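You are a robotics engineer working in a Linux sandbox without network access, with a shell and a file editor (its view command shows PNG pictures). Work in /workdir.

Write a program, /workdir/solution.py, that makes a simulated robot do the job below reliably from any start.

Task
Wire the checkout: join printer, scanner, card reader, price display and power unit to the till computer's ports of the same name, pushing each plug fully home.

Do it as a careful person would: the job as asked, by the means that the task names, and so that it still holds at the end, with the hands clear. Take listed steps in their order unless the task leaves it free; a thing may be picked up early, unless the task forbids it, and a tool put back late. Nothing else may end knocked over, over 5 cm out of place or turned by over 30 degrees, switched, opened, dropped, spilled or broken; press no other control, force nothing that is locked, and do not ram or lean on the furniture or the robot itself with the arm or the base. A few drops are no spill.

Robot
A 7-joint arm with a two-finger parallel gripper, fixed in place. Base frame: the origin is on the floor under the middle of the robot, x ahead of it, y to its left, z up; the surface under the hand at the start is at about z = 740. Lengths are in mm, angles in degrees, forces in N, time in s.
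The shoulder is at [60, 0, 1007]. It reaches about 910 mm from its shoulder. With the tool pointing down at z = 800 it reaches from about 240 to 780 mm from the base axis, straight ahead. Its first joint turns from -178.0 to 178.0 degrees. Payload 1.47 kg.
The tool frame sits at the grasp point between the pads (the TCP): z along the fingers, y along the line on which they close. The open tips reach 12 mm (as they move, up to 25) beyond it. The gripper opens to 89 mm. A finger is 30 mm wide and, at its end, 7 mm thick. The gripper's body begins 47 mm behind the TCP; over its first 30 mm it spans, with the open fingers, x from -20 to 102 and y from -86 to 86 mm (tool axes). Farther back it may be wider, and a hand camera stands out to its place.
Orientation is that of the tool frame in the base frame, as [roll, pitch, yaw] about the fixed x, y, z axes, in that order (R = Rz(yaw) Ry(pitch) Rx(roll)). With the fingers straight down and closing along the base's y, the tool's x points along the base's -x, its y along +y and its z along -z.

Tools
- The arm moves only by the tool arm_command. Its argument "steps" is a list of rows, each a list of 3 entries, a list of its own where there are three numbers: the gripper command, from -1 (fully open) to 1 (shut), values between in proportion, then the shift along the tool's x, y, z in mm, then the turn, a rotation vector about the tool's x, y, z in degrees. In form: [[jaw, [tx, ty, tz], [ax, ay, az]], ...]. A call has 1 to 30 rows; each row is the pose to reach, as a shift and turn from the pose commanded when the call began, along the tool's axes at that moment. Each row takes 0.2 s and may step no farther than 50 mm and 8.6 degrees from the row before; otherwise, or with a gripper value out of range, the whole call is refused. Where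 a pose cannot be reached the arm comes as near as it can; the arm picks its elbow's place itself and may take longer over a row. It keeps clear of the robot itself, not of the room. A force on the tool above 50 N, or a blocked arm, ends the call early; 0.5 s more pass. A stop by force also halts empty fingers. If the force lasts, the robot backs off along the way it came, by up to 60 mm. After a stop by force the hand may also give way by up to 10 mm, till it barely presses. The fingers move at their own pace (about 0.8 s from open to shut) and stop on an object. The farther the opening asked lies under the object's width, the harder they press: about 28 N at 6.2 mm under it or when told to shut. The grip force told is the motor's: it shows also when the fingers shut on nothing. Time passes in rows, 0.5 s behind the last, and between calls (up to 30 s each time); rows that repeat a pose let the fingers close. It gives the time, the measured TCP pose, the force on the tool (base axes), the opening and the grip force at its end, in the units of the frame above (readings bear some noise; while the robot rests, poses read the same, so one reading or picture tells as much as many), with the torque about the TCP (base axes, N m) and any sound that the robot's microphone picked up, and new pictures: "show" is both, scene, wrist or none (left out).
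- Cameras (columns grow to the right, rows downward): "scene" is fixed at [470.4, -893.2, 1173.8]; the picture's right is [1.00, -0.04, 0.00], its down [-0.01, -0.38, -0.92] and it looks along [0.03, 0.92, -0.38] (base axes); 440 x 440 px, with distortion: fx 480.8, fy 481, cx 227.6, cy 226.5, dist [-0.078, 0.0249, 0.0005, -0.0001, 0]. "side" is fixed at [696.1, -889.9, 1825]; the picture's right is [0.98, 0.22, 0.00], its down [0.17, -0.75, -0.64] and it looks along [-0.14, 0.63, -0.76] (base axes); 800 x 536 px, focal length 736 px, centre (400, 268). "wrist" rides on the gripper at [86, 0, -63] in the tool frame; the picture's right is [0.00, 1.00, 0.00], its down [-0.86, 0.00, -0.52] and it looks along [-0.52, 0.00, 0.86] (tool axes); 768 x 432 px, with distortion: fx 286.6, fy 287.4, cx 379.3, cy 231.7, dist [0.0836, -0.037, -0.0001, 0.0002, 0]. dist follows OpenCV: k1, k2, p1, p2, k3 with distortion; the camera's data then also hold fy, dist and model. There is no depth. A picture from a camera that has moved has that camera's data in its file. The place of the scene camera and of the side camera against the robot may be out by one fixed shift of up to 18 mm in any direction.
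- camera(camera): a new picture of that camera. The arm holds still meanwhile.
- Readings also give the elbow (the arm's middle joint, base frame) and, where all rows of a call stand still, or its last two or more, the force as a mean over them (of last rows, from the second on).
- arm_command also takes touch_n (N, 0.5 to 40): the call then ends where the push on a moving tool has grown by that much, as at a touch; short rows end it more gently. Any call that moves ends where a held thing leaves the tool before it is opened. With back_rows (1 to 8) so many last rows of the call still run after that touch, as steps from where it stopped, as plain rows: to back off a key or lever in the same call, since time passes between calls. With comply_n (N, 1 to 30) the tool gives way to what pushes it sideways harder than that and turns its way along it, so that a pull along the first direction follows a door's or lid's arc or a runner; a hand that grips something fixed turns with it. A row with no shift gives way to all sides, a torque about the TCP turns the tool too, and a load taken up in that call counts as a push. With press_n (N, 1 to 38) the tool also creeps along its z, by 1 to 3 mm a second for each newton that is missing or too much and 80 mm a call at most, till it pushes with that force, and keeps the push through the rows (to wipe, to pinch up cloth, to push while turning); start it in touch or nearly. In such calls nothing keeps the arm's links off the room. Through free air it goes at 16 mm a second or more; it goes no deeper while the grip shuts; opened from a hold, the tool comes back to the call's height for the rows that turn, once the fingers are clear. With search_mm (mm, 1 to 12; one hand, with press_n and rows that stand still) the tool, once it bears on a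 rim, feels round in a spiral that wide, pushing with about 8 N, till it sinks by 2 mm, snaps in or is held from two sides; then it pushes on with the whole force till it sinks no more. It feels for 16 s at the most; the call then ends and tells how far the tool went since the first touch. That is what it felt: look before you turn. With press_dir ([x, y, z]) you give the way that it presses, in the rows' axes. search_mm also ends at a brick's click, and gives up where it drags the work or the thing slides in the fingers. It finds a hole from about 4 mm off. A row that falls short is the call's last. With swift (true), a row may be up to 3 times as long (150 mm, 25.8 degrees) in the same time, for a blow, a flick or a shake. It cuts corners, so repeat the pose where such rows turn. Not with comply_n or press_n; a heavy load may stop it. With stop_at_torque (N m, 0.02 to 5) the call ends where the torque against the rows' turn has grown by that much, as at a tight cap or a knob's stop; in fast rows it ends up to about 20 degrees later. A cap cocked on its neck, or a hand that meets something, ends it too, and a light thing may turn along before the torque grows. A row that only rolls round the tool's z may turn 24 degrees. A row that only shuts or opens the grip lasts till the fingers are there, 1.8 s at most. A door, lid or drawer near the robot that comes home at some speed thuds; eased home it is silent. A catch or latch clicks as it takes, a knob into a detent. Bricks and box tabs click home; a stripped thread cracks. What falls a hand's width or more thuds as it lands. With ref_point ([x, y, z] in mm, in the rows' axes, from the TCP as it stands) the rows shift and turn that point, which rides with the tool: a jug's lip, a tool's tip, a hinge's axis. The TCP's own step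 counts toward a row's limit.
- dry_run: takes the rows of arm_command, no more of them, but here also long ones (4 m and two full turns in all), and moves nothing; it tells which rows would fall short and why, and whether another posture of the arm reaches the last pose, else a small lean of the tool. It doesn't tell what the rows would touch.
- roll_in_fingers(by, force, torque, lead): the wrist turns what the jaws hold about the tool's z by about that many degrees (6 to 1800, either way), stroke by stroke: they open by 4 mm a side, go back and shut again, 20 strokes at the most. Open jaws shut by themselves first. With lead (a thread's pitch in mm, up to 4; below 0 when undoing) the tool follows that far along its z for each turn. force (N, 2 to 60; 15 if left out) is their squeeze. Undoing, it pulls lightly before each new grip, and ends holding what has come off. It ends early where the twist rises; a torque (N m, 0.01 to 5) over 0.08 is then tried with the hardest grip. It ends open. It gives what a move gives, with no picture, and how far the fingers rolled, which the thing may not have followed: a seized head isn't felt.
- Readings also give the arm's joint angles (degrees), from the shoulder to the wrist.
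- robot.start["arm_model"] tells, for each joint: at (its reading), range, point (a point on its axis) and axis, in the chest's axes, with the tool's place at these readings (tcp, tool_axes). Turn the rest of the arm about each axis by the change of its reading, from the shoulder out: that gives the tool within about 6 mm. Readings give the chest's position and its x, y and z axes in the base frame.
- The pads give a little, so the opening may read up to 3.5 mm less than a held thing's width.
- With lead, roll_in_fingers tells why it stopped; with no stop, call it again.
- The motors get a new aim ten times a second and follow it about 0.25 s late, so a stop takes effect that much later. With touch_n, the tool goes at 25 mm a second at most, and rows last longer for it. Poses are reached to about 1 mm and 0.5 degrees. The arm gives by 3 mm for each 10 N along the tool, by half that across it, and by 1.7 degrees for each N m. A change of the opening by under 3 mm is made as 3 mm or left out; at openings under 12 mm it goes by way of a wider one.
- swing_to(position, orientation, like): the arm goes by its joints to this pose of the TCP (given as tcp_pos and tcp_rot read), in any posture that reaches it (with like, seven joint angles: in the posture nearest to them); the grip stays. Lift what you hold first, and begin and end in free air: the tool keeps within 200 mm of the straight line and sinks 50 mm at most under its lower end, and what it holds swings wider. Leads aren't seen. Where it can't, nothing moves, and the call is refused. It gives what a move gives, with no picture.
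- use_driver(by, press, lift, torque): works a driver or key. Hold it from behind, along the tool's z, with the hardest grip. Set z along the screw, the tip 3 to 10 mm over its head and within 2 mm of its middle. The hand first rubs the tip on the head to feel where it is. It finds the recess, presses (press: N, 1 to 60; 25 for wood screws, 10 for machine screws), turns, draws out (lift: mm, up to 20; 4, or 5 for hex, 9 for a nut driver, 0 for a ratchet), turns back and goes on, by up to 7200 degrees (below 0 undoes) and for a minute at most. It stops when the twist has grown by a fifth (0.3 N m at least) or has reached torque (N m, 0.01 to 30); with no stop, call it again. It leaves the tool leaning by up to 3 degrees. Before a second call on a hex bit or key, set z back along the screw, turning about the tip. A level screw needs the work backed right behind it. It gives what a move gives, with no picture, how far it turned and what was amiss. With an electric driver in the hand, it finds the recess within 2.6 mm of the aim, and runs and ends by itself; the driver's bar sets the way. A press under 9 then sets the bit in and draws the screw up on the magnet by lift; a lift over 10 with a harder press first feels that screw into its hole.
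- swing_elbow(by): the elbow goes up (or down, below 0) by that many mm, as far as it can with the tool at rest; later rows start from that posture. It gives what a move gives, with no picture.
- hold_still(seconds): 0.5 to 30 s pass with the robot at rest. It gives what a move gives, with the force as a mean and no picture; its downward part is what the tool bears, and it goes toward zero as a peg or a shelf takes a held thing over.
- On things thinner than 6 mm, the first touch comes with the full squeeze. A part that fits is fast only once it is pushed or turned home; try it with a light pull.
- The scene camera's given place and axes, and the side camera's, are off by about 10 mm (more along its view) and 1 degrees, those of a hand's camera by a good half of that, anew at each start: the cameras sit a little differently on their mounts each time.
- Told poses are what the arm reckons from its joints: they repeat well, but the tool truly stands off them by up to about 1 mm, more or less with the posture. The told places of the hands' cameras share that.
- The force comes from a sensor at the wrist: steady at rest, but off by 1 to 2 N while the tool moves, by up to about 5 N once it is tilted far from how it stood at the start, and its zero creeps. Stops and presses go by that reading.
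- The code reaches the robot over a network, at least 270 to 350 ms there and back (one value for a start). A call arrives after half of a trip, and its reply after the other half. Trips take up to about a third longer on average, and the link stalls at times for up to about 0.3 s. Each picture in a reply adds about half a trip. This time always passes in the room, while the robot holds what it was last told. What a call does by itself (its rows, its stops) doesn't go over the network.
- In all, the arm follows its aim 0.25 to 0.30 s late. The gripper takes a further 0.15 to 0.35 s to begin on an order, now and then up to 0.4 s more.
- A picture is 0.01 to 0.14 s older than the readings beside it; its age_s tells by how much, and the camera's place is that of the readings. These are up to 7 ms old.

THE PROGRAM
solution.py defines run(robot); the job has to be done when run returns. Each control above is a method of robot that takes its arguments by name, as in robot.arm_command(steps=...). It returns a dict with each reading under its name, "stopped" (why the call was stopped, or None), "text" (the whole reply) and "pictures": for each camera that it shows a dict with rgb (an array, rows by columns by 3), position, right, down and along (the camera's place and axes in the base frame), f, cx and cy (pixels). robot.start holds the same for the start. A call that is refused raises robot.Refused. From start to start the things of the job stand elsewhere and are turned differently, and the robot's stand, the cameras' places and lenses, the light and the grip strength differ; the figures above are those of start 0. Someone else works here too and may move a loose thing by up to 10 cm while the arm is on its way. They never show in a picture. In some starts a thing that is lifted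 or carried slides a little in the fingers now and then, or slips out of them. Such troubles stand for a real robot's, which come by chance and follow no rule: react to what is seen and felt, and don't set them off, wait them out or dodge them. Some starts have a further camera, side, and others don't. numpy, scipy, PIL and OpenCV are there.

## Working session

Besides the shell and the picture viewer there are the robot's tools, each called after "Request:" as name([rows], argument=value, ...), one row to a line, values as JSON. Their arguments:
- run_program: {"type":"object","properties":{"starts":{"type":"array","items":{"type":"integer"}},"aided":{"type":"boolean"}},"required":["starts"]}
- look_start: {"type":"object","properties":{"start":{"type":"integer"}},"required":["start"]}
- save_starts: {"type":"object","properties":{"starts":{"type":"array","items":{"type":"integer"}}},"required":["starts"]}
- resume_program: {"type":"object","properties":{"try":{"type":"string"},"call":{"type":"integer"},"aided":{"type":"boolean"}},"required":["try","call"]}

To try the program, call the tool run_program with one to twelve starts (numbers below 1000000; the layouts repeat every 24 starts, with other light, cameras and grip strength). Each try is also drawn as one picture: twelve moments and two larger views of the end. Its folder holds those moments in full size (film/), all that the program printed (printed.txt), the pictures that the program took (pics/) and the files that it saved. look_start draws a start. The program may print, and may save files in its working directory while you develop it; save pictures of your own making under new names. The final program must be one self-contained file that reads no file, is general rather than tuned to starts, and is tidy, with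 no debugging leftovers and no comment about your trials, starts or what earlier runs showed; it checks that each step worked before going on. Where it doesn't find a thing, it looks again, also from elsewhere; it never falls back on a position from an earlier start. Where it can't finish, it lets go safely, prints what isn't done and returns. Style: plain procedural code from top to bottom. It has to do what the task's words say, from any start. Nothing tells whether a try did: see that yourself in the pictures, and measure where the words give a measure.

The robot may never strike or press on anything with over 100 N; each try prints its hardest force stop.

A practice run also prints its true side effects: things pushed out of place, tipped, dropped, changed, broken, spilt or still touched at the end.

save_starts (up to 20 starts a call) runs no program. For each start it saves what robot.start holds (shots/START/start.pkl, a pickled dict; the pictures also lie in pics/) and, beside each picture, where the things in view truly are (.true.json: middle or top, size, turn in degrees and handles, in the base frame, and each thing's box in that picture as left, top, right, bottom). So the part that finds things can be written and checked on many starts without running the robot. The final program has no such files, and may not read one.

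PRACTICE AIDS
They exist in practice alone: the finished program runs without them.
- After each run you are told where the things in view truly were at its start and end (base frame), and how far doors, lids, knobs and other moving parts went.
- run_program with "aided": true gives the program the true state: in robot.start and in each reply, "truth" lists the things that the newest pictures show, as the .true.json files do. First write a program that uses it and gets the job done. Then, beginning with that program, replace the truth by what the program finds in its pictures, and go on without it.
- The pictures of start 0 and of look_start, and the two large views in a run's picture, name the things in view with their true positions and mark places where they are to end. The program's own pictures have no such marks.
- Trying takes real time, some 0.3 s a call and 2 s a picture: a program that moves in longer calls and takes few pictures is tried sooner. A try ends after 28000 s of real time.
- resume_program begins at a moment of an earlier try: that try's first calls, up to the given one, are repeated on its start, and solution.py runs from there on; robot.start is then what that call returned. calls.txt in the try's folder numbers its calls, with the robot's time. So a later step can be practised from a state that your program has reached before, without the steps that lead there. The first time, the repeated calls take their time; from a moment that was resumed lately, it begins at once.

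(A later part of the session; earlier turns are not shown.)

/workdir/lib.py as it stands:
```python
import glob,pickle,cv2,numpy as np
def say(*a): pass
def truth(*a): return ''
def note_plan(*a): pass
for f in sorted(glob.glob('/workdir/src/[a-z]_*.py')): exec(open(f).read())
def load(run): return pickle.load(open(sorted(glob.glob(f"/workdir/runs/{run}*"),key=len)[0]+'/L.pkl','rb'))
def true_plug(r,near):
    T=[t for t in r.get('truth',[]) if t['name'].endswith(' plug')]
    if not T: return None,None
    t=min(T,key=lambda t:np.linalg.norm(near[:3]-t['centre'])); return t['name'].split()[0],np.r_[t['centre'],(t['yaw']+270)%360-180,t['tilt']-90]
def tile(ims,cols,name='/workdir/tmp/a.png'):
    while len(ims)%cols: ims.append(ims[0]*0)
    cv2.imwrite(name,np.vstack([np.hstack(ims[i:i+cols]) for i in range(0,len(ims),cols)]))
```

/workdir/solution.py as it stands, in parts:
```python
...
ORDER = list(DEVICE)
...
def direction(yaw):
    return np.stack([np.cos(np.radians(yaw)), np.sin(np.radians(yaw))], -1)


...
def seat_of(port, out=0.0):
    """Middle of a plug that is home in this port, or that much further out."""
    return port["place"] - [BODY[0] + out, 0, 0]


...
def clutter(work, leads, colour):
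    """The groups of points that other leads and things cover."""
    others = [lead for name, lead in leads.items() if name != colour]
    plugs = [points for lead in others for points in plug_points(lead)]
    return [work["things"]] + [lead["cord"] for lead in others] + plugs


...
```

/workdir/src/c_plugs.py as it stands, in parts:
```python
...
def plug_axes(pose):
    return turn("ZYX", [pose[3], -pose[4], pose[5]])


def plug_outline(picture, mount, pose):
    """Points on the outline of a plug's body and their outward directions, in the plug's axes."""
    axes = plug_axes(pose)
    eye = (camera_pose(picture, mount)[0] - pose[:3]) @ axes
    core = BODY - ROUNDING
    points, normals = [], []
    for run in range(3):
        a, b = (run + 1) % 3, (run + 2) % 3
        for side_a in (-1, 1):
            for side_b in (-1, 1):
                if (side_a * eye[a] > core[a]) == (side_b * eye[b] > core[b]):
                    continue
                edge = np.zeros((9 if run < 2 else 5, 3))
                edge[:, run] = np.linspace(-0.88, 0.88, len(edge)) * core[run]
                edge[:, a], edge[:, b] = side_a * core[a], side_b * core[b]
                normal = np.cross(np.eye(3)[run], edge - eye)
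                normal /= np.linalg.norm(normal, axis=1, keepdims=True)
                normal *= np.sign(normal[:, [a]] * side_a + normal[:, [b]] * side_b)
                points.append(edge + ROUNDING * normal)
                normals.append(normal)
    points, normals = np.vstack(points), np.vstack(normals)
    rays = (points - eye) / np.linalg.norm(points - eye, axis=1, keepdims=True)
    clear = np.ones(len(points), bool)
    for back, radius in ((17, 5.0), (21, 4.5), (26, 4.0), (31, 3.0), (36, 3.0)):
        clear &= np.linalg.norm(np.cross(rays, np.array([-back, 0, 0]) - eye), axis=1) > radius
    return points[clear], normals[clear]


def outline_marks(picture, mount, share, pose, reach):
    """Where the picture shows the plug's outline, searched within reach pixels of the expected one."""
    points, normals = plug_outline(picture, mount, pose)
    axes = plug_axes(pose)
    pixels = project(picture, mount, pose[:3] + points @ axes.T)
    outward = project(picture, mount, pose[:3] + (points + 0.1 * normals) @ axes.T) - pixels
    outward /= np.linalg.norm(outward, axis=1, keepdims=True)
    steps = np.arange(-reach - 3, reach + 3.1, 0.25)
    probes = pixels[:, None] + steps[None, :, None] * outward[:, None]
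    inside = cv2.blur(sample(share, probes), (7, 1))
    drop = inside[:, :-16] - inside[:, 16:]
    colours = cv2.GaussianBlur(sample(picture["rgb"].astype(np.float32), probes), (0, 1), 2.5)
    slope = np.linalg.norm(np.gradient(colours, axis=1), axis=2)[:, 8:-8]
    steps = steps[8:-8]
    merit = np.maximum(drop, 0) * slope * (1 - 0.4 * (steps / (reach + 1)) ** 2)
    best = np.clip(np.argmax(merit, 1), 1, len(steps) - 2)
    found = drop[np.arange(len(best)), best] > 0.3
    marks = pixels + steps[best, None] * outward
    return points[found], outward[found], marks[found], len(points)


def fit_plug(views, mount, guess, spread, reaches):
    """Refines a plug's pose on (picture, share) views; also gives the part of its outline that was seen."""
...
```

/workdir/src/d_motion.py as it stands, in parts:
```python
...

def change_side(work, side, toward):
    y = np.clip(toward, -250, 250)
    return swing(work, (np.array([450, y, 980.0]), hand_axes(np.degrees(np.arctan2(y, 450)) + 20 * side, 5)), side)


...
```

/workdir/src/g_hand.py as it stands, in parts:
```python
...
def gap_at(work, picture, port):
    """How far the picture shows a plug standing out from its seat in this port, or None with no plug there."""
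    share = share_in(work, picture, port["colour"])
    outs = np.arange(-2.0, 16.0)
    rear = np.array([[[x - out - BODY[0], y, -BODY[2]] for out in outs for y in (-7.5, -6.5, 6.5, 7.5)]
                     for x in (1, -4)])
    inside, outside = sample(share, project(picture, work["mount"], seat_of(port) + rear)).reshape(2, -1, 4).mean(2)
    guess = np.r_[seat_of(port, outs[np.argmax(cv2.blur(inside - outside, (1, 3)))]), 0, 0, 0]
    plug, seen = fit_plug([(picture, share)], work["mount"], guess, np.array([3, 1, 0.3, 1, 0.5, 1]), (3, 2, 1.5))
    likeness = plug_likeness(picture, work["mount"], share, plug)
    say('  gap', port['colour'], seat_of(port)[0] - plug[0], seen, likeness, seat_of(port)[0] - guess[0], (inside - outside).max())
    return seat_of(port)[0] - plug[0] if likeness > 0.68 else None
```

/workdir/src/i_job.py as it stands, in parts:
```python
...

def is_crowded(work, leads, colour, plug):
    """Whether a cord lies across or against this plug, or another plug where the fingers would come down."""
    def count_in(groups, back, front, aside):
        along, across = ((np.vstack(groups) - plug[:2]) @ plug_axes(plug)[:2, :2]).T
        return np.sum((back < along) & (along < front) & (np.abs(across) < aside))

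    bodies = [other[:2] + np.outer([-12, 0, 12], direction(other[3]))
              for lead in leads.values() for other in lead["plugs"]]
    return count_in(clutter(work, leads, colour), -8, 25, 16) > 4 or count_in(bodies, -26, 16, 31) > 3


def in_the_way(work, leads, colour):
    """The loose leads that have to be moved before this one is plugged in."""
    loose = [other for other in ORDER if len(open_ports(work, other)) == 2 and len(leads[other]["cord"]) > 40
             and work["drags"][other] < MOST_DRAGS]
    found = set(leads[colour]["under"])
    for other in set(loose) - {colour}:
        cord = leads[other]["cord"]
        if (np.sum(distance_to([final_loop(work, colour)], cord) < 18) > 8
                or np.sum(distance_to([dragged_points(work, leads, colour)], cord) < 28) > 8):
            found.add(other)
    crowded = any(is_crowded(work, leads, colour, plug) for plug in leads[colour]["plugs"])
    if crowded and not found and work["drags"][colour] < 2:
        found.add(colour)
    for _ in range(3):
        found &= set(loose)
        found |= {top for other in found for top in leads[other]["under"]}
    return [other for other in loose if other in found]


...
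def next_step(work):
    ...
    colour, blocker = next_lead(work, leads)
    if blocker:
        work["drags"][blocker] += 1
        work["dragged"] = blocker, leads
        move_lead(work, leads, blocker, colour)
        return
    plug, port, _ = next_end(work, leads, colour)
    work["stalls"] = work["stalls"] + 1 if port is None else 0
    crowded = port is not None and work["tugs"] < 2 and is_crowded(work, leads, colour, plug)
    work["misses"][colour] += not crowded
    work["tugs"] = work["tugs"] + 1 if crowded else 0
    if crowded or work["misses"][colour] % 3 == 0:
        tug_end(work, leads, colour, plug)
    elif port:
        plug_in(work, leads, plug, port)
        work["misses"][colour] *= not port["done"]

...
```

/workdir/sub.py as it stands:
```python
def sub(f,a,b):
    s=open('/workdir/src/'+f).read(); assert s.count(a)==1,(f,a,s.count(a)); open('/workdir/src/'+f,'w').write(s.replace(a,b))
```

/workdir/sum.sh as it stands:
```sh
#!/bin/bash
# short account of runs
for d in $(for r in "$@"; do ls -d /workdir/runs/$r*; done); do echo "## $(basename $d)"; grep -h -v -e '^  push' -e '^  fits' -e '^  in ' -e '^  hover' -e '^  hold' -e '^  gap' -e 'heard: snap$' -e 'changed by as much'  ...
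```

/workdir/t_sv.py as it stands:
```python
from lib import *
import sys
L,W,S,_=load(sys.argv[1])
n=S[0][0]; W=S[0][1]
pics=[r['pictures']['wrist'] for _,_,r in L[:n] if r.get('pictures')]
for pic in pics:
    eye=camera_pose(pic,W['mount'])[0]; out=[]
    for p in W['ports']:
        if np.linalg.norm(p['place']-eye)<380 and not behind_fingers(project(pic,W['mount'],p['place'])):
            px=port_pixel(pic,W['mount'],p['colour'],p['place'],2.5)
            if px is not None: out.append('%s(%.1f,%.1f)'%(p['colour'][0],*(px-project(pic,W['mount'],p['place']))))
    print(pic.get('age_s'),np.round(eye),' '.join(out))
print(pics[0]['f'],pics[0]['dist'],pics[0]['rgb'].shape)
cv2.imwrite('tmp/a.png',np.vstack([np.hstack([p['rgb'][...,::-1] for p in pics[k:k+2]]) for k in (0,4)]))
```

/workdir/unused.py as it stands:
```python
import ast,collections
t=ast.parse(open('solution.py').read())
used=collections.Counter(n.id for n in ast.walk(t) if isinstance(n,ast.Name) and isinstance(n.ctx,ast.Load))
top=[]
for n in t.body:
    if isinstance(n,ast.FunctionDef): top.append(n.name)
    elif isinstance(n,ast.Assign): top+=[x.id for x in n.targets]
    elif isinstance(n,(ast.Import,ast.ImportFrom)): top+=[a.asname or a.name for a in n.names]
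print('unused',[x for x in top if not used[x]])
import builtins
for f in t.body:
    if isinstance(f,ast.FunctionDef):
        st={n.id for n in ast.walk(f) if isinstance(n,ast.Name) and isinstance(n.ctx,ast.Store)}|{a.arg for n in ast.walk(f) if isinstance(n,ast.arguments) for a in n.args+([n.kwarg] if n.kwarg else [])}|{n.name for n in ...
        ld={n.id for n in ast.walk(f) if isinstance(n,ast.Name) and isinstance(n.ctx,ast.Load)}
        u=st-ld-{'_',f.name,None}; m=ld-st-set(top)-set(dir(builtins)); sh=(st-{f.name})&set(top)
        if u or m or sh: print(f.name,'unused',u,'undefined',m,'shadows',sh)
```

Request:
run_program(starts=[120,121,122,123,124,125,126,127,132,133,134,142], aided=false)

```text
start 120: the program ran to its end; ended at 837 s after 340 calls; force stops 0; side effects: none; picture: runs/025_start120/film.png
truly, at the start (base frame, mm): blue lead middle [473.0, 233.0, 743.0]; blue plug middle [599.0, 213.0, 746.0], turned -121.0 degrees; blue plug middle [550.0, 131.0, 746.0], turned -121.0 degrees; green lead middle [409.0, -72.0, 743.0]; green plug middle [528.0, -31.0, 747.0], turned -102.0 degrees; green plug middle [526.0, -127.0, 746.0], turned -92.0 degrees; yellow lead middle [538.0, -3.0, 743.0]; yellow plug middle [660.0, 45.0, 746.0], turned -82.0 degrees; yellow plug middle [657.0, -50.0, 746.0], turned -90.0 degrees; white lead middle [491.0, -415.0, 743.0]; white plug middle [563.0, -310.0, 746.0], turned -57.0 degrees; white plug middle [616.0, -390.0, 746.0], turned -57.0 degrees; red lead middle [559.0, 29.0, 744.0]; red plug middle [671.0, 90.0, 746.0], turned -83.0 degrees; red plug middle [684.0, -5.0, 746.0], turned -83.0 degrees
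truly, at the end (base frame, mm): blue lead middle [590.0, 169.0, 753.0]; blue plug middle [696.0, 285.0, 771.0], turned -89.0 degrees; blue plug middle [696.0, 58.0, 771.0], turned -91.0 degrees; green lead middle [582.0, 89.0, 753.0]; green plug middle [696.0, 155.0, 771.0], turned -89.0 degrees; green plug middle [695.0, 11.0, 771.0], turned -90.0 degrees; yellow lead middle [585.0, -128.0, 753.0]; yellow plug middle [698.0, -35.0, 770.0], turned -90.0 degrees; yellow plug middle [698.0, -225.0, 770.0], turned -90.0 degrees; white lead middle [594.0, -200.0, 754.0]; white plug middle [696.0, -81.0, 771.0], turned -90.0 degrees; white plug middle [696.0, -325.0, 771.0], turned -91.0 degrees; red lead middle [607.0, -275.0, 754.0]; red plug middle [697.0, -127.0, 770.0], turned -89.0 degrees; red plug middle [696.0, -422.0, 771.0], turned -90.0 degrees
All ten plugs are home.

start 121: the program ran to its end; ended at 919 s after 361 calls; force stops 0; side effects: none; picture: runs/025_start121/film.png
truly, at the start (base frame, mm): blue lead middle [531.0, 372.0, 743.0]; blue plug middle [654.0, 409.0, 746.0], turned -95.0 degrees; blue plug middle [645.0, 313.0, 746.0], turned -95.0 degrees; green lead middle [434.0, -36.0, 743.0]; green plug middle [536.0, 43.0, 747.0], turned -71.0 degrees; green plug middle [561.0, -48.0, 746.0], turned -74.0 degrees; yellow lead middle [469.0, 146.0, 743.0]; yellow plug middle [573.0, 233.0, 746.0], turned -68.0 degrees; yellow plug middle [591.0, 139.0, 747.0], turned -66.0 degrees; white lead middle [473.0, -181.0, 743.0]; white plug middle [583.0, -115.0, 746.0], turned -81.0 degrees; white plug middle [598.0, -210.0, 746.0], turned -81.0 degrees; red lead middle [544.0, 55.0, 743.0]; red plug middle [669.0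, 86.0, 746.0], turned -96.0 degrees; red plug middle [656.0, -9.0, 746.0], turned -98.0 degrees
truly, at the end (base frame, mm): blue lead middle [590.0, 273.0, 753.0]; blue plug middle [696.0, 385.0, 770.0], turned -89.0 degrees; blue plug middle [695.0, 158.0, 770.0], turned -91.0 degrees; green lead middle [582.0, 186.0, 753.0]; green plug middle [696.0, 255.0, 771.0], turned -89.0 degrees; green plug middle [696.0, 111.0, 771.0], turned -90.0 degrees; yellow lead middle [585.0, -36.0, 751.0]; yellow plug middle [697.0, 65.0, 770.0], turned -90.0 degrees; yellow plug middle [698.0, -125.0, 770.0], turned -90.0 degrees; white lead middle [594.0, -104.0, 753.0]; white plug middle [696.0, 19.0, 771.0], turned -90.0 degrees; white plug middle [696.0, -225.0, 771.0], turned -91.0 degrees; red lead middle [607.0, -175.0, 753.0]; red plug middle [697.0, -27.0, 770.0], turned -90.0 degrees; red plug middle [697.0, -322.0, 770.0], turned -90.0 degrees
All ten plugs are home.

start 122: the program ran to its end; ended at 835 s after 330 calls; force stops 0; side effects: none; picture: runs/025_start122/film.png
truly, at the start (base frame, mm): blue lead middle [439.0, 179.0, 743.0]; blue plug middle [554.0, 236.0, 746.0], turned -86.0 degrees; blue plug middle [561.0, 141.0, 746.0], turned -86.0 degrees; green lead middle [530.0, -195.0, 743.0]; green plug middle [648.0, -146.0, 746.0], turned -90.0 degrees; green plug middle [649.0, -242.0, 746.0], turned -90.0 degrees; yellow lead middle [457.0, -40.0, 744.0]; yellow plug middle [549.0, 50.0, 746.0], turned -67.0 degrees; yellow plug middle [588.0, -37.0, 746.0], turned -69.0 degrees; white lead middle [532.0, -368.0, 743.0]; white plug middle [660.0, -360.0, 746.0], turned -108.0 degrees; white plug middle [629.0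, -451.0, 746.0], turned -108.0 degrees; red lead middle [553.0, -32.0, 743.0]; red plug middle [672.0, 24.0, 746.0], turned -86.0 degrees; red plug middle [670.0, -72.0, 746.0], turned -83.0 degrees
truly, at the end (base frame, mm): blue lead middle [590.0, 174.0, 753.0]; blue plug middle [696.0, 285.0, 771.0], turned -89.0 degrees; blue plug middle [696.0, 57.0, 770.0], turned -91.0 degrees; green lead middle [581.0, 84.0, 753.0]; green plug middle [696.0, 155.0, 771.0], turned -89.0 degrees; green plug middle [695.0, 11.0, 770.0], turned -90.0 degrees; yellow lead middle [586.0, -135.0, 751.0]; yellow plug middle [698.0, -35.0, 770.0], turned -90.0 degrees; yellow plug middle [698.0, -225.0, 770.0], turned -90.0 degrees; white lead middle [594.0, -203.0, 752.0]; white plug middle [696.0, -81.0, 770.0], turned -89.0 degrees; white plug middle [696.0, -325.0, 771.0], turned -90.0 degrees; red lead middle [607.0, -277.0, 755.0]; red plug middle [697.0, -127.0, 770.0], turned -90.0 degrees; red plug middle [696.0, -422.0, 771.0], turned -90.0 degrees
All ten plugs are home.

start 123: the program ran to its end; ended at 784 s after 323 calls; force stops 0; side effects: none; picture: runs/025_start123/film.png
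truly, at the start (base frame, mm): blue lead middle [553.0, 194.0, 743.0]; blue plug middle [627.0, 299.0, 746.0], turned -57.0 degrees; blue plug middle [679.0, 218.0, 746.0], turned -57.0 degrees; green lead middle [511.0, -177.0, 743.0]; green plug middle [640.0, -189.0, 746.0], turned -118.0 degrees; green plug middle [595.0, -274.0, 746.0], turned -118.0 degrees; yellow lead middle [531.0, 66.0, 743.0]; yellow plug middle [632.0, 147.0, 746.0], turned -73.0 degrees; yellow plug middle [660.0, 55.0, 746.0], turned -73.0 degrees; white lead middle [511.0, -398.0, 743.0]; white plug middle [621.0, -332.0, 746.0], turned -81.0 degrees; white plug middle [636.0, -426.0, 746.0], turned -81.0 degrees; red lead middle [497.0, -63.0, 743.0]; red plug middle [621.0, -33.0, 746.0], turned -97.0 degrees; red plug middle [609.0, -128.0, 746.0], turned -102.0 degrees
truly, at the end (base frame, mm): blue lead middle [590.0, 172.0, 753.0]; blue plug middle [696.0, 285.0, 770.0], turned -89.0 degrees; blue plug middle [696.0, 57.0, 770.0], turned -91.0 degrees; green lead middle [582.0, 77.0, 752.0]; green plug middle [696.0, 155.0, 771.0], turned -89.0 degrees; green plug middle [696.0, 11.0, 771.0], turned -90.0 degrees; yellow lead middle [586.0, -135.0, 751.0]; yellow plug middle [698.0, -35.0, 770.0], turned -90.0 degrees; yellow plug middle [698.0, -225.0, 770.0], turned -90.0 degrees; white lead middle [594.0, -204.0, 753.0]; white plug middle [696.0, -81.0, 770.0], turned -89.0 degrees; white plug middle [696.0, -325.0, 770.0], turned -90.0 degrees; red lead middle [607.0, -273.0, 755.0]; red plug middle [696.0, -127.0, 770.0], turned -90.0 degrees; red plug middle [697.0, -422.0, 771.0], turned -90.0 degrees
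All ten plugs are home.

start 124: the program ran to its end; ended at 906 s after 353 calls; force stops 0; side effects: none; picture: runs/025_start124/film.png
truly, at the start (base frame, mm): blue lead middle [513.0, 227.0, 743.0]; blue plug middle [622.0, 295.0, 746.0], turned -80.0 degrees; blue plug middle [639.0, 201.0, 746.0], turned -80.0 degrees; green lead middle [414.0, -102.0, 743.0]; green plug middle [541.0, -83.0, 746.0], turned -104.0 degrees; green plug middle [518.0, -177.0, 746.0], turned -104.0 degrees; yellow lead middle [511.0, 68.0, 743.0]; yellow plug middle [623.0, 135.0, 746.0], turned -81.0 degrees; yellow plug middle [638.0, 40.0, 746.0], turned -81.0 degrees; white lead middle [416.0, -271.0, 743.0]; white plug middle [542.0, -254.0, 746.0], turned -104.0 degrees; white plug middle [519.0, -347.0, 746.0], turned -104.0 degrees; red lead middle [541.0, -208.0, 745.0]; red plug middle [646.0, -137.0, 746.0], turned -81.0 degrees; red plug middle [661.0, -231.0, 746.0], turned -81.0 degrees
truly, at the end (base frame, mm): blue lead middle [590.0, 120.0, 753.0]; blue plug middle [696.0, 235.0, 771.0], turned -90.0 degrees; blue plug middle [696.0, 7.0, 770.0], turned -91.0 degrees; green lead middle [581.0, 39.0, 754.0]; green plug middle [696.0, 105.0, 770.0], turned -90.0 degrees; green plug middle [696.0, -39.0, 771.0], turned -90.0 degrees; yellow lead middle [586.0, -184.0, 751.0]; yellow plug middle [698.0, -85.0, 770.0], turned -90.0 degrees; yellow plug middle [699.0, -275.0, 770.0], turned -90.0 degrees; white lead middle [594.0, -253.0, 754.0]; white plug middle [696.0, -131.0, 771.0], turned -90.0 degrees; white plug middle [696.0, -374.0, 771.0], turned -91.0 degrees; red lead middle [607.0, -323.0, 753.0]; red plug middle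 [697.0, -177.0, 770.0], turned -90.0 degrees; red plug middle [696.0, -472.0, 770.0], turned -90.0 degrees
All ten plugs are home.

start 125: the program ran to its end; ended at 792 s after 309 calls; force stops 0; side effects: none; picture: runs/025_start125/film.png
truly, at the start (base frame, mm): blue lead middle [437.0, 377.0, 744.0]; blue plug middle [550.0, 433.0, 746.0], turned -84.0 degrees; blue plug middle [560.0, 348.0, 747.0], turned -87.0 degrees; green lead middle [534.0, -6.0, 743.0]; green plug middle [652.0, 29.0, 746.0], turned -90.0 degrees; green plug middle [651.0, -65.0, 746.0], turned -103.0 degrees; yellow lead middle [547.0, 358.0, 743.0]; yellow plug middle [676.0, 365.0, 746.0], turned -108.0 degrees; yellow plug middle [646.0, 274.0, 746.0], turned -108.0 degrees; white lead middle [544.0, -128.0, 743.0]; white plug middle [674.0, -116.0, 746.0], turned -101.0 degrees; white plug middle [643.0, -205.0, 746.0], turned -111.0 degrees; red lead middle [513.0, 167.0, 743.0]; red plug middle [627.0, 225.0, 746.0], turned -85.0 degrees; red plug middle [636.0, 130.0, 746.0], turned -85.0 degrees; orange gum box middle [508.0, -360.0, 758.0], turned -92.0 degrees
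truly, at the end (base frame, mm): blue lead middle [591.0, 375.0, 751.0]; blue plug middle [696.0, 485.0, 770.0], turned -89.0 degrees; blue plug middle [696.0, 257.0, 770.0], turned -90.0 degrees; green lead middle [583.0, 274.0, 752.0]; green plug middle [696.0, 355.0, 770.0], turned -89.0 degrees; green plug middle [696.0, 211.0, 771.0], turned -90.0 degrees; yellow lead middle [585.0, 66.0, 751.0]; yellow plug middle [698.0, 165.0, 770.0], turned -90.0 degrees; yellow plug middle [697.0, -25.0, 770.0], turned -90.0 degrees; white lead middle [593.0, -2.0, 753.0]; white plug middle [696.0, 119.0, 771.0], turned -89.0 degrees; white plug middle [696.0, -125.0, 771.0], turned -90.0 degrees; red lead middle [606.0, -75.0, 753.0]; red plug middle [696.0, 73.0, 770.0], turned -90.0 degrees; red plug middle [697.0, -222.0, 770.0], turned -90.0 degrees; orange gum box middle [508.0, -360.0, 758.0], turned -92.0 degrees
All ten plugs are home.

start 126: the program ran to its end; ended at 873 s after 347 calls; force stops 0; side effects: none; picture: runs/025_start126/film.png
truly, at the start (base frame, mm): blue lead middle [526.0, 327.0, 743.0]; blue plug middle [652.0, 308.0, 746.0], turned -121.0 degrees; blue plug middle [603.0, 225.0, 746.0], turned -121.0 degrees; green lead middle [451.0, -157.0, 743.0]; green plug middle [524.0, -52.0, 747.0], turned -57.0 degrees; green plug middle [577.0, -132.0, 746.0], turned -57.0 degrees; yellow lead middle [541.0, 108.0, 743.0]; yellow plug middle [667.0, 142.0, 746.0], turned -97.0 degrees; yellow plug middle [655.0, 46.0, 746.0], turned -97.0 degrees; white lead middle [509.0, -304.0, 743.0]; white plug middle [637.0, -318.0, 746.0], turned -118.0 degrees; white plug middle [592.0, -402.0, 746.0], turned -118.0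 degrees; red lead middle [567.0, -79.0, 746.0]; red plug middle [688.0, -66.0, 746.0], turned -99.0 degrees; red plug middle [673.0, -161.0, 746.0], turned -99.0 degrees
truly, at the end (base frame, mm): blue lead middle [590.0, 174.0, 752.0]; blue plug middle [696.0, 285.0, 770.0], turned -89.0 degrees; blue plug middle [696.0, 58.0, 770.0], turned -91.0 degrees; green lead middle [582.0, 89.0, 752.0]; green plug middle [696.0, 155.0, 771.0], turned -89.0 degrees; green plug middle [696.0, 11.0, 770.0], turned -90.0 degrees; yellow lead middle [587.0, -135.0, 751.0]; yellow plug middle [698.0, -35.0, 770.0], turned -90.0 degrees; yellow plug middle [698.0, -225.0, 770.0], turned -90.0 degrees; white lead middle [593.0, -201.0, 754.0]; white plug middle [696.0, -81.0, 770.0], turned -89.0 degrees; white plug middle [696.0, -324.0, 771.0], turned -91.0 degrees; red lead middle [607.0, -269.0, 757.0]; red plug middle [697.0, -127.0, 770.0], turned -90.0 degrees; red plug middle [696.0, -422.0, 770.0], turned -90.0 degrees
All ten plugs are home.

start 127: the program ran to its end; ended at 933 s after 362 calls; force stops 0; side effects: none; picture: runs/025_start127/film.png
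truly, at the start (base frame, mm): blue lead middle [492.0, 351.0, 743.0]; blue plug middle [620.0, 351.0, 746.0], turned -112.0 degrees; blue plug middle [584.0, 262.0, 746.0], turned -112.0 degrees; green lead middle [554.0, -192.0, 743.0]; green plug middle [648.0, -105.0, 746.0], turned -69.0 degrees; green plug middle [682.0, -194.0, 746.0], turned -69.0 degrees; yellow lead middle [547.0, 178.0, 744.0]; yellow plug middle [664.0, 233.0, 746.0], turned -85.0 degrees; yellow plug middle [671.0, 137.0, 746.0], turned -85.0 degrees; white lead middle [420.0, -225.0, 743.0]; white plug middle [543.0, -190.0, 747.0], turned -96.0 degrees; white plug middle [533.0, -285.0, 746.0], turned -96.0 degrees; red lead middle [510.0, 76.0, 743.0]; red plug middle [635.0, 70.0, 746.0], turned -117.0 degrees; red plug middle [600.0, -19.0, 746.0], turned -114.0 degrees
truly, at the end (base frame, mm): blue lead middle [590.0, 223.0, 753.0]; blue plug middle [696.0, 335.0, 771.0], turned -89.0 degrees; blue plug middle [696.0, 108.0, 771.0], turned -90.0 degrees; green lead middle [581.0, 126.0, 754.0]; green plug middle [695.0, 205.0, 770.0], turned -90.0 degrees; green plug middle [695.0, 62.0, 771.0], turned -90.0 degrees; yellow lead middle [586.0, -75.0, 751.0]; yellow plug middle [698.0, 15.0, 770.0], turned -90.0 degrees; yellow plug middle [698.0, -175.0, 770.0], turned -90.0 degrees; white lead middle [593.0, -148.0, 753.0]; white plug middle [696.0, -31.0, 771.0], turned -89.0 degrees; white plug middle [695.0, -275.0, 771.0], turned -90.0 degrees; red lead middle [607.0, -225.0, 753.0]; red plug middle [696.0, -77.0, 770.0], turned -90.0 degrees; red plug middle [697.0, -372.0, 770.0], turned -90.0 degrees
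All ten plugs are home.

start 132: the program ran to its end; ended at 903 s after 358 calls; force stops 0; side effects: none; picture: runs/025_start132/film.png
truly, at the start (base frame, mm): blue lead middle [557.0, 373.0, 743.0]; blue plug middle [683.0, 395.0, 746.0], turned -102.0 degrees; blue plug middle [663.0, 301.0, 746.0], turned -102.0 degrees; green lead middle [480.0, -194.0, 743.0]; green plug middle [550.0, -87.0, 746.0], turned -55.0 degrees; green plug middle [604.0, -166.0, 747.0], turned -55.0 degrees; yellow lead middle [464.0, 21.0, 743.0]; yellow plug middle [568.0, 99.0, 746.0], turned -75.0 degrees; yellow plug middle [593.0, 6.0, 746.0], turned -75.0 degrees; white lead middle [546.0, -235.0, 744.0]; white plug middle [672.0, -255.0, 746.0], turned -121.0 degrees; white plug middle [624.0, -338.0, 746.0], turned -121.0 degrees; red lead middle [568.0, 44.0, 747.0]; red plug middle [685.0, 84.0, 746.0], turned -93.0 degrees; red plug middle [681.0, -12.0, 746.0], turned -93.0 degrees
truly, at the end (base frame, mm): blue lead middle [590.0, 221.0, 752.0]; blue plug middle [696.0, 335.0, 770.0], turned -90.0 degrees; blue plug middle [696.0, 108.0, 770.0], turned -91.0 degrees; green lead middle [582.0, 126.0, 752.0]; green plug middle [695.0, 205.0, 771.0], turned -89.0 degrees; green plug middle [696.0, 62.0, 771.0], turned -90.0 degrees; yellow lead middle [586.0, -76.0, 752.0]; yellow plug middle [698.0, 15.0, 770.0], turned -90.0 degrees; yellow plug middle [698.0, -175.0, 770.0], turned -90.0 degrees; white lead middle [594.0, -149.0, 752.0]; white plug middle [696.0, -31.0, 770.0], turned -90.0 degrees; white plug middle [696.0, -275.0, 771.0], turned -90.0 degrees; red lead middle [607.0, -225.0, 754.0]; red plug middle [696.0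, -77.0, 771.0], turned -90.0 degrees; red plug middle [697.0, -372.0, 770.0], turned -90.0 degrees
All ten plugs are home.

start 133: the program ran to its end; ended at 931 s after 367 calls; force stops 0; side effects: none; picture: runs/025_start133/film.png
truly, at the start (base frame, mm): blue lead middle [485.0, 248.0, 743.0]; blue plug middle [582.0, 332.0, 746.0], turned -71.0 degrees; blue plug middle [613.0, 241.0, 746.0], turned -71.0 degrees; green lead middle [440.0, -48.0, 745.0]; green plug middle [574.0, -40.0, 746.0], turned -106.0 degrees; green plug middle [532.0, -131.0, 746.0], turned -107.0 degrees; yellow lead middle [504.0, 62.0, 743.0]; yellow plug middle [595.0, 163.0, 746.0], turned -63.0 degrees; yellow plug middle [628.0, 72.0, 746.0], turned -60.0 degrees; white lead middle [487.0, -317.0, 743.0]; white plug middle [610.0, -280.0, 746.0], turned -96.0 degrees; white plug middle [601.0, -376.0, 746.0], turned -96.0 degrees; red lead middle [538.0, -36.0, 743.0]; red plug middle [664.0, -7.0, 746.0], turned -94.0 degrees; red plug middle [648.0, -100.0, 746.0], turned -101.0 degrees
truly, at the end (base frame, mm): blue lead middle [590.0, 169.0, 753.0]; blue plug middle [696.0, 285.0, 771.0], turned -89.0 degrees; blue plug middle [696.0, 58.0, 770.0], turned -91.0 degrees; green lead middle [581.0, 88.0, 754.0]; green plug middle [695.0, 155.0, 771.0], turned -89.0 degrees; green plug middle [696.0, 12.0, 771.0], turned -90.0 degrees; yellow lead middle [587.0, -135.0, 752.0]; yellow plug middle [698.0, -35.0, 771.0], turned -90.0 degrees; yellow plug middle [698.0, -225.0, 770.0], turned -90.0 degrees; white lead middle [593.0, -201.0, 755.0]; white plug middle [696.0, -81.0, 771.0], turned -90.0 degrees; white plug middle [696.0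, -325.0, 771.0], turned -90.0 degrees; red lead middle [607.0, -275.0, 754.0]; red plug middle [696.0, -127.0, 770.0], turned -90.0 degrees; red plug middle [697.0, -422.0, 770.0], turned -91.0 degrees
All ten plugs are home.

start 134: the program ran to its end; ended at 829 s after 338 calls; force stops 0; side effects: none; picture: runs/025_start134/film.png
truly, at the start (base frame, mm): blue lead middle [554.0, 302.0, 743.0]; blue plug middle [682.0, 294.0, 746.0], turned -116.0 degrees; blue plug middle [640.0, 207.0, 746.0], turned -116.0 degrees; green lead middle [449.0, -158.0, 743.0]; green plug middle [525.0, -55.0, 747.0], turned -58.0 degrees; green plug middle [576.0, -137.0, 746.0], turned -58.0 degrees; yellow lead middle [496.0, 124.0, 743.0]; yellow plug middle [621.0, 159.0, 746.0], turned -96.0 degrees; yellow plug middle [611.0, 64.0, 746.0], turned -96.0 degrees; white lead middle [505.0, -319.0, 743.0]; white plug middle [633.0, -304.0, 746.0], turned -105.0 degrees; white plug middle [607.0, -397.0, 746.0], turned -105.0 degrees; red lead middle [535.0, -41.0, 743.0]; red plug middle [654.0, 22.0, 746.0], turned -97.0 degrees; red plug middle [641.0, -73.0, 746.0], turned -97.0 degrees
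truly, at the end (base frame, mm): blue lead middle [590.0, 175.0, 753.0]; blue plug middle [696.0, 285.0, 771.0], turned -89.0 degrees; blue plug middle [695.0, 58.0, 771.0], turned -91.0 degrees; green lead middle [582.0, 87.0, 753.0]; green plug middle [695.0, 155.0, 771.0], turned -89.0 degrees; green plug middle [696.0, 12.0, 771.0], turned -91.0 degrees; yellow lead middle [586.0, -133.0, 751.0]; yellow plug middle [698.0, -35.0, 770.0], turned -90.0 degrees; yellow plug middle [698.0, -225.0, 770.0], turned -90.0 degrees; white lead middle [593.0, -201.0, 754.0]; white plug middle [695.0, -81.0, 771.0], turned -89.0 degrees; white plug middle [696.0, -325.0, 771.0], turned -90.0 degrees; red lead middle [609.0, -281.0, 754.0]; red plug middle [696.0, -127.0, 770.0], turned -90.0 degrees; red plug middle [696.0, -421.0, 771.0], turned -91.0 degrees
All ten plugs are home.

start 142: the program ran to its end; ended at 853 s after 336 calls; force stops 0; side effects: none; picture: runs/025_start142/film.png
truly, at the start (base frame, mm): blue lead middle [529.0, 349.0, 743.0]; blue plug middle [657.0, 352.0, 746.0], turned -110.0 degrees; blue plug middle [624.0, 262.0, 746.0], turned -110.0 degrees; green lead middle [485.0, -82.0, 744.0]; green plug middle [607.0, -108.0, 746.0], turned -119.0 degrees; green plug middle [558.0, -189.0, 746.0], turned -122.0 degrees; yellow lead middle [523.0, 173.0, 743.0]; yellow plug middle [652.0, 188.0, 746.0], turned -105.0 degrees; yellow plug middle [627.0, 95.0, 746.0], turned -105.0 degrees; white lead middle [543.0, -374.0, 743.0]; white plug middle [624.0, -275.0, 746.0], turned -62.0 degrees; white plug middle [670.0, -360.0, 746.0], turned -62.0 degrees; red lead middle [511.0, 2.0, 743.0]; red plug middle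 [633.0, 39.0, 746.0], turned -91.0 degrees; red plug middle [626.0, -54.0, 746.0], turned -98.0 degrees
truly, at the end (base frame, mm): blue lead middle [590.0, 223.0, 752.0]; blue plug middle [696.0, 335.0, 770.0], turned -89.0 degrees; blue plug middle [696.0, 107.0, 771.0], turned -90.0 degrees; green lead middle [582.0, 135.0, 753.0]; green plug middle [695.0, 205.0, 771.0], turned -89.0 degrees; green plug middle [696.0, 61.0, 771.0], turned -90.0 degrees; yellow lead middle [586.0, -85.0, 751.0]; yellow plug middle [698.0, 15.0, 770.0], turned -90.0 degrees; yellow plug middle [698.0, -175.0, 770.0], turned -90.0 degrees; white lead middle [594.0, -152.0, 753.0]; white plug middle [696.0, -31.0, 770.0], turned -90.0 degrees; white plug middle [696.0, -275.0, 771.0], turned -91.0 degrees; red lead middle [607.0, -225.0, 753.0]; red plug middle [696.0, -77.0, 770.0], turned -90.0 degrees; red plug middle [697.0, -372.0, 770.0], turned -90.0 degrees
All ten plugs are home.
```

```bash
cd /workdir && cp -r src src_025 && ./sum.sh 025_ | sed 's/survey \[[0-9 ]*\] //g; s/end calls.*//; s/ [bgywr]>[-0-9]*//g; s/\(\[[0-9]*\] \)*\(\[[0-9]*\] [a-z#]\)/\2/g'
```

```text
## 025_start120
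 swing refused 0.10 P18 [2] park-gb [3] park-rb #46 [262.8, 179.2, 881.1] F [0.2, -0.4, -0.1] w 3.20 REACH the arm would meet the robot's body; short by 16.0 mm and 0.0 degrees) [4] park-yb [13] regrip-r [14] [15] 

## 025_start121
0.19 P19 [2] unwind-y [3] park-gb [4] park-rb [5] park-yb [10] park-wy [15] regrip-r [16] [17] 

## 025_start122
0.16 P19 [4] park-yg [5] park-rg [12] regrip-w [13] [14] [15] 

## 025_start123
0.42 P18 [2] park-yb [7] park-ry [13] regrip-r [14] 

## 025_start124
0.20 P18 [2] park-yb [5] park-rg [10] park-ww [11] park-ww [12] tug-w [16] regrip-r [17] 

## 025_start125
0.09 P18 [2] park-bb [3] park-yb [6] park-rg [7] [8] [9] [10] [11] [12] [13] [14] 

## 025_start126
0.33 P18 [2] park-yb [4] #79 [686.2, 57.1, 794.8] F [-1.3, 0.5, -0.5] w 18.80 the tool went since the first touch: [5.2, 1.7, -0.9] stopped in row 3: it sank and bears again [5] park-gg [8] park-ry [14] regrip-r [15] 

## 025_start127
0.14 P19 [2] unwind-r [3] park-yb [4] park-rb [7] park-wg [9] plan green [673.8 -146.5 746.5 -69.5] 61.26 False None [10] plan green [673.5 -146.8 746.5 -68.8] 61.26 False None [11] tug-g [12] [13] [14] [15] [16] [17] [18] 

## 025_start132
0.19 P19 [2] unwind-g [3] park-rb [6] park-yg [7] park-wg [14] regrip-r [15] [16] 

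## 025_start133
0.14 P19 [2] unwind-y [3] park-gb [4] park-rb [5] park-yb [14] regrip-r [15] [16] 

## 025_start134
0.37 P18 [2] park-yb [3] #55 [685.4, 284.9, 795.9] F [-0.4, 0.7, -0.4] w 19.20 the tool went since the first touch: [5.2, -5.5, 2.4] stopped in row 3: it sank and bears agai [5] park-gg [6] park-rg [9] #190 [685.1, -223.4, 793.7] F [-0.7, -1.0, -0.6] w 18.80 the tool went since the first touch: [8.0, 1.9, -0.5] stopped in row 3: it sank and bears a [10] [11] [12] [13] [14] 

## 025_start142
0.28 P19 [2] unwind-r [3] park-yb [6] park-gg [7] park-rg [8] [9] [10] [11] [12] [13] [14] [15] 
```

```bash
cd /workdir && grep -v -e '^  fits' runs/025_start134/log.txt | sed -n '1,2p;/step 3 /,/step 4 /p' | cut -c1-200; python3 t_sv.py 025_start134 | cut -c1-150;  grep -e '^ports' -e '  in ' runs/025_start134/log.txt runs/025_start123/log.txt -h | cut -c1-120
```

```text
survey [7 7 7 8 7 6 6 5 5 1] 0.37
ports 18 [-3 -3.8 -6.2 -0.1 0.3 -0.1] [713.1 -71.4 771.1] [-424 -327 -226 -128 -81 -36 11 57 155 286]
== step 3 call 40 b:(685,293,-25)(643,206,-24) g:(525,-56,32)(576,-138,32) y:(405,120,-6)(416,191,-22) w:(634,-307,-14)(609,-400,-17) r:(642,-74,-7)(657,19,-12) g/r
plan blue [685.2 292.8 746.5 -24.8] 286.01 True (15, 0, -1)
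  hover [682 292.5 746.6 -25.7 0.1 0.4] 1.00 1.4
  hold [-2.5 0 24.4] 14.85 [-4.9 -1 26.2] 13.61 [668.8 251.3 802.4 1.2] 
  in [6.2 -1.5 0.9] [-10.4, -2.5, 1.5]
  push [6.2 -1.5 0.9] [-11.8, -2.5, 2.0]
  push [6.1 -1.7 1.1] [-16.3, -3.2, 2.8]
  push [6.1 -1.7 1] [-19.4, -4.1, 2.9]
  #55 [685.4, 284.9, 795.9] F [-0.4, 0.7, -0.4] w 19.20 the tool went since the first touch: [5.2, -5.5, 2.4] stopped in row 3: it sank and bears again, or is held from two sides
  push [1.6 1 0.6] [-10.8, -2.6, 3.5]
  push [1.6 0.9 0.6] [-9.4, -1.4, 1.9]
  push [1.5 1 0.6] [-12.2, -2.4, 2.9]
  push [1.3 0.9 0.5] [-14.5, -3.1, 2.6]
  push [0.9 1.2 0.4] [-15.5, -3.0, 2.7]
  push [0.7 1.1 0.3] [-16.1, -2.2, 1.6]
  #63 [689.0, 286.0, 794.8] F [-12.7, -0.9, 0.6] w 18.80 heard: snap
  push [-2.8 1 0.5] [-12.7, -0.9, 0.6]
  gap blue -1.02 0.51 0.92633986 -2.00 0.9563483
== step 4 call 74 b:(641,208,-25) g:(526,-53,32)(577,-135,32) y:(417,194,-21)(404,124,-7) w:(635,-304,-14)(609,-398,-17) r:(643,-72,-7)(654,21,-13) g/r
0.092 [430. 166. 932.] g(-0.1,0.3)
0.097 [537. 168. 897.] b(0.0,-0.1) g(-0.4,0.1) b(-0.1,0.2)
0.079 [548. 329. 959.] b(-0.2,-0.6) g(-0.7,-0.4) b(-1.0,-0.3)
0.093 [ 539.   78. 1001.] r(1.5,0.2) w(0.6,-0.3) y(0.7,-0.5) g(0.4,-0.3) b(0.5,0.0)
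0.068 [ 551.  262. 1001.] b(0.2,0.6)
0.093 [565. 273. 894.] g(0.1,-0.3) b(0.0,-0.2)
0.078 [532.  76. 882.] w(0.2,-0.2) y(0.6,-0.3) g(0.4,-0.2) b(0.3,-0.1) g(0.7,0.1) b(1.5,0.2)
0.092 [537.   3. 911.] y(2.3,-0.2) r(1.6,-0.3) w(0.5,0.2) y(1.1,-0.1) g(1.3,-0.2) b(1.7,0.0) g(2.9,0.0)
0.09 [ 431. -174.  933.] w(-0.4,0.5) y(0.1,0.2) g(0.1,0.0)
0.08 [ 533. -310.  896.] r(-0.0,0.1) w(0.6,-1.6) y(1.1,-1.2)
0.072 [ 537.  -84. 1000.] w(-0.1,-0.0) y(-1.0,0.5) y(-0.9,-0.1) g(-0.8,-0.1) b(-1.0,0.1) g(-0.7,0.1)
0.09 [ 557. -264. 1001.] w(-0.1,0.0) y(-0.8,-0.3)
0.081 [ 565. -277.  893.] y(0.2,0.1) r(0.9,-0.8) w(0.5,-0.9)
0.099 [529. -81. 882.] w(-0.1,0.7) y(-1.1,1.3) r(-1.0,0.9) w(-1.6,0.8) y(-0.5,0.5) g(-0.2,0.1) b(0.1,-0.1)
0.08 [536. -10. 911.] r(-2.1,1.0) w(-3.1,0.7) y(-1.9,0.5) g(-1.5,0.4) b(-1.3,0.4) g(-1.1,0.0) b(-0.7,-0.4)
286.6 [ 0.0836 -0.037  -0.0001  0.0002  0.    ] (432, 768, 3)
ports 18 [-3 -3.8 -6.2 -0.1 0.3 -0.1] [713.1 -71.4 771.1] [-424 -327 -226 -128 -81 -36 11 57 155 286]
  in [6.2 -1.5 0.9] [-10.4, -2.5, 1.5]
  in [3.4 -0.6 0.4] [-7.1, -1.3, 0.0]
  in [5.3 -0 -0.8] [-0.4, -0.4, -0.3]
  in [4.7 -0.4 -0.3] [-7.8, 0.0, 1.9]
  in [11.3 0.1 0.1] [-0.3, -0.1, -0.7]
  in [10.6 0.5 -0.4] [0.2, -0.4, 1.6]
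  in [3.7 1 -0.1] [-6.3, -0.2, 1.4]
  in [4.1 -0.2 1.5] [-5.7, 2.1, 0.1]
  in [4.8 -0.7 0.4] [-1.7, 0.7, 0.2]
  in [5.6 0.6 -0.5] [-10.5, 1.4, 3.5]
ports 18 [1.4 -4.2 -9.4 0.3 -0.2 -0.3] [711.6 -70.1 771] [-421 -324 -224 -126 -80 -34 11 57 156 285]
  in [3.3 -0.8 0.8] [-4.3, -0.8, -0.4]
  in [3.5 -1 1] [-6.7, -0.3, 0.1]
  in [3.9 -0.6 -0.2] [-7.5, -1.5, 1.8]
  in [3.6 -0.9 0.6] [-6.6, -0.3, -0.1]
  in [11.9 0.1 0] [-0.5, 0.6, -0.6]
  in [3.6 0.2 0.5] [-6.2, 1.1, 1.6]
  in [2.8 -0.4 0.8] [-6.6, 1.0, 1.3]
  in [4.2 0.3 0.2] [-7.1, 2.3, 0.6]
  in [4.4 -0.2 0.7] [-8.5, 2.9, 2.5]
  in [3.8 -0.2 0.7] [-6.4, 2.5, -0.2]
```

```bash
cd /workdir && python3 - <<'E'
from sub import sub
import re
s=open('src/c_plugs.py').read()
i,j=s.index('def plug_outline'),s.index('def outline_marks')
s=s[:i]+re.sub(r'\brun\b','axis',s[i:j])+s[j:]
open('src/c_plugs.py','w').write(s)
sub('d_motion.py','''def change_side(work, side, toward):
    y = np.clip(toward, -250, 250)
''','''def change_side(work, side, near_y):
    """Swings up to a pose over the table with the elbow on this side; tells whether it got there."""
    y = np.clip(near_y, -250, 250)
''')
sub('g_hand.py','''    plug, seen = fit_plug([(picture, share)], work["mount"], guess, np.array([3, 1, 0.3, 1, 0.5, 1]), (3, 2, 1.5))
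''','''    plug, _ = fit_plug([(picture, share)], work["mount"], guess, np.array([3, 1, 0.3, 1, 0.5, 1]), (3, 2, 1.5))
''')
sub('g_hand.py',"seat_of(port)[0] - plug[0], seen, likeness,","seat_of(port)[0] - plug[0], likeness,")
s=open('src/i_job.py').read()
i,j=s.index('def is_crowded'),s.index('def in_the_way')
s=s[:i]+'''def is_crowded(work, leads, colour, plug, neighbours):
    """Whether a cord lies against this plug, or a plug of the neighbours' colours where the fingers would come down."""
    def count_in(points, back, front, aside):
        along, across = ((np.reshape(points, (-1, 2)) - plug[:2]) @ plug_axes(plug)[:2, :2]).T
        return np.sum((back < along) & (along < front) & (np.abs(across) < aside))

    bodies = [other[:2] + np.outer([-12, 0, 12], direction(other[3]))
              for name in neighbours for other in leads[name]["plugs"] if np.linalg.norm(other[:2] - plug[:2]) > 1]
    return count_in(np.vstack(clutter(work, leads, colour)), -8, 25, 16) > 4 or count_in(bodies, -26, 16, 31) > 0


'''+s[j:]
open('src/i_job.py','w').write(s)
sub('i_job.py','any(is_crowded(work, leads, colour, plug) for plug in','any(is_crowded(work, leads, colour, plug, set(ORDER) - {colour}) for plug in')
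sub('i_job.py','work["tugs"] < 2 and is_crowded(work, leads, colour, plug)','work["tugs"] < 2 and is_crowded(work, leads, colour, plug, ORDER)')
E
./final.sh; python3 unused.py; awk 'length>120' solution.py; ./build.sh
```

```text
unused ['run']
```

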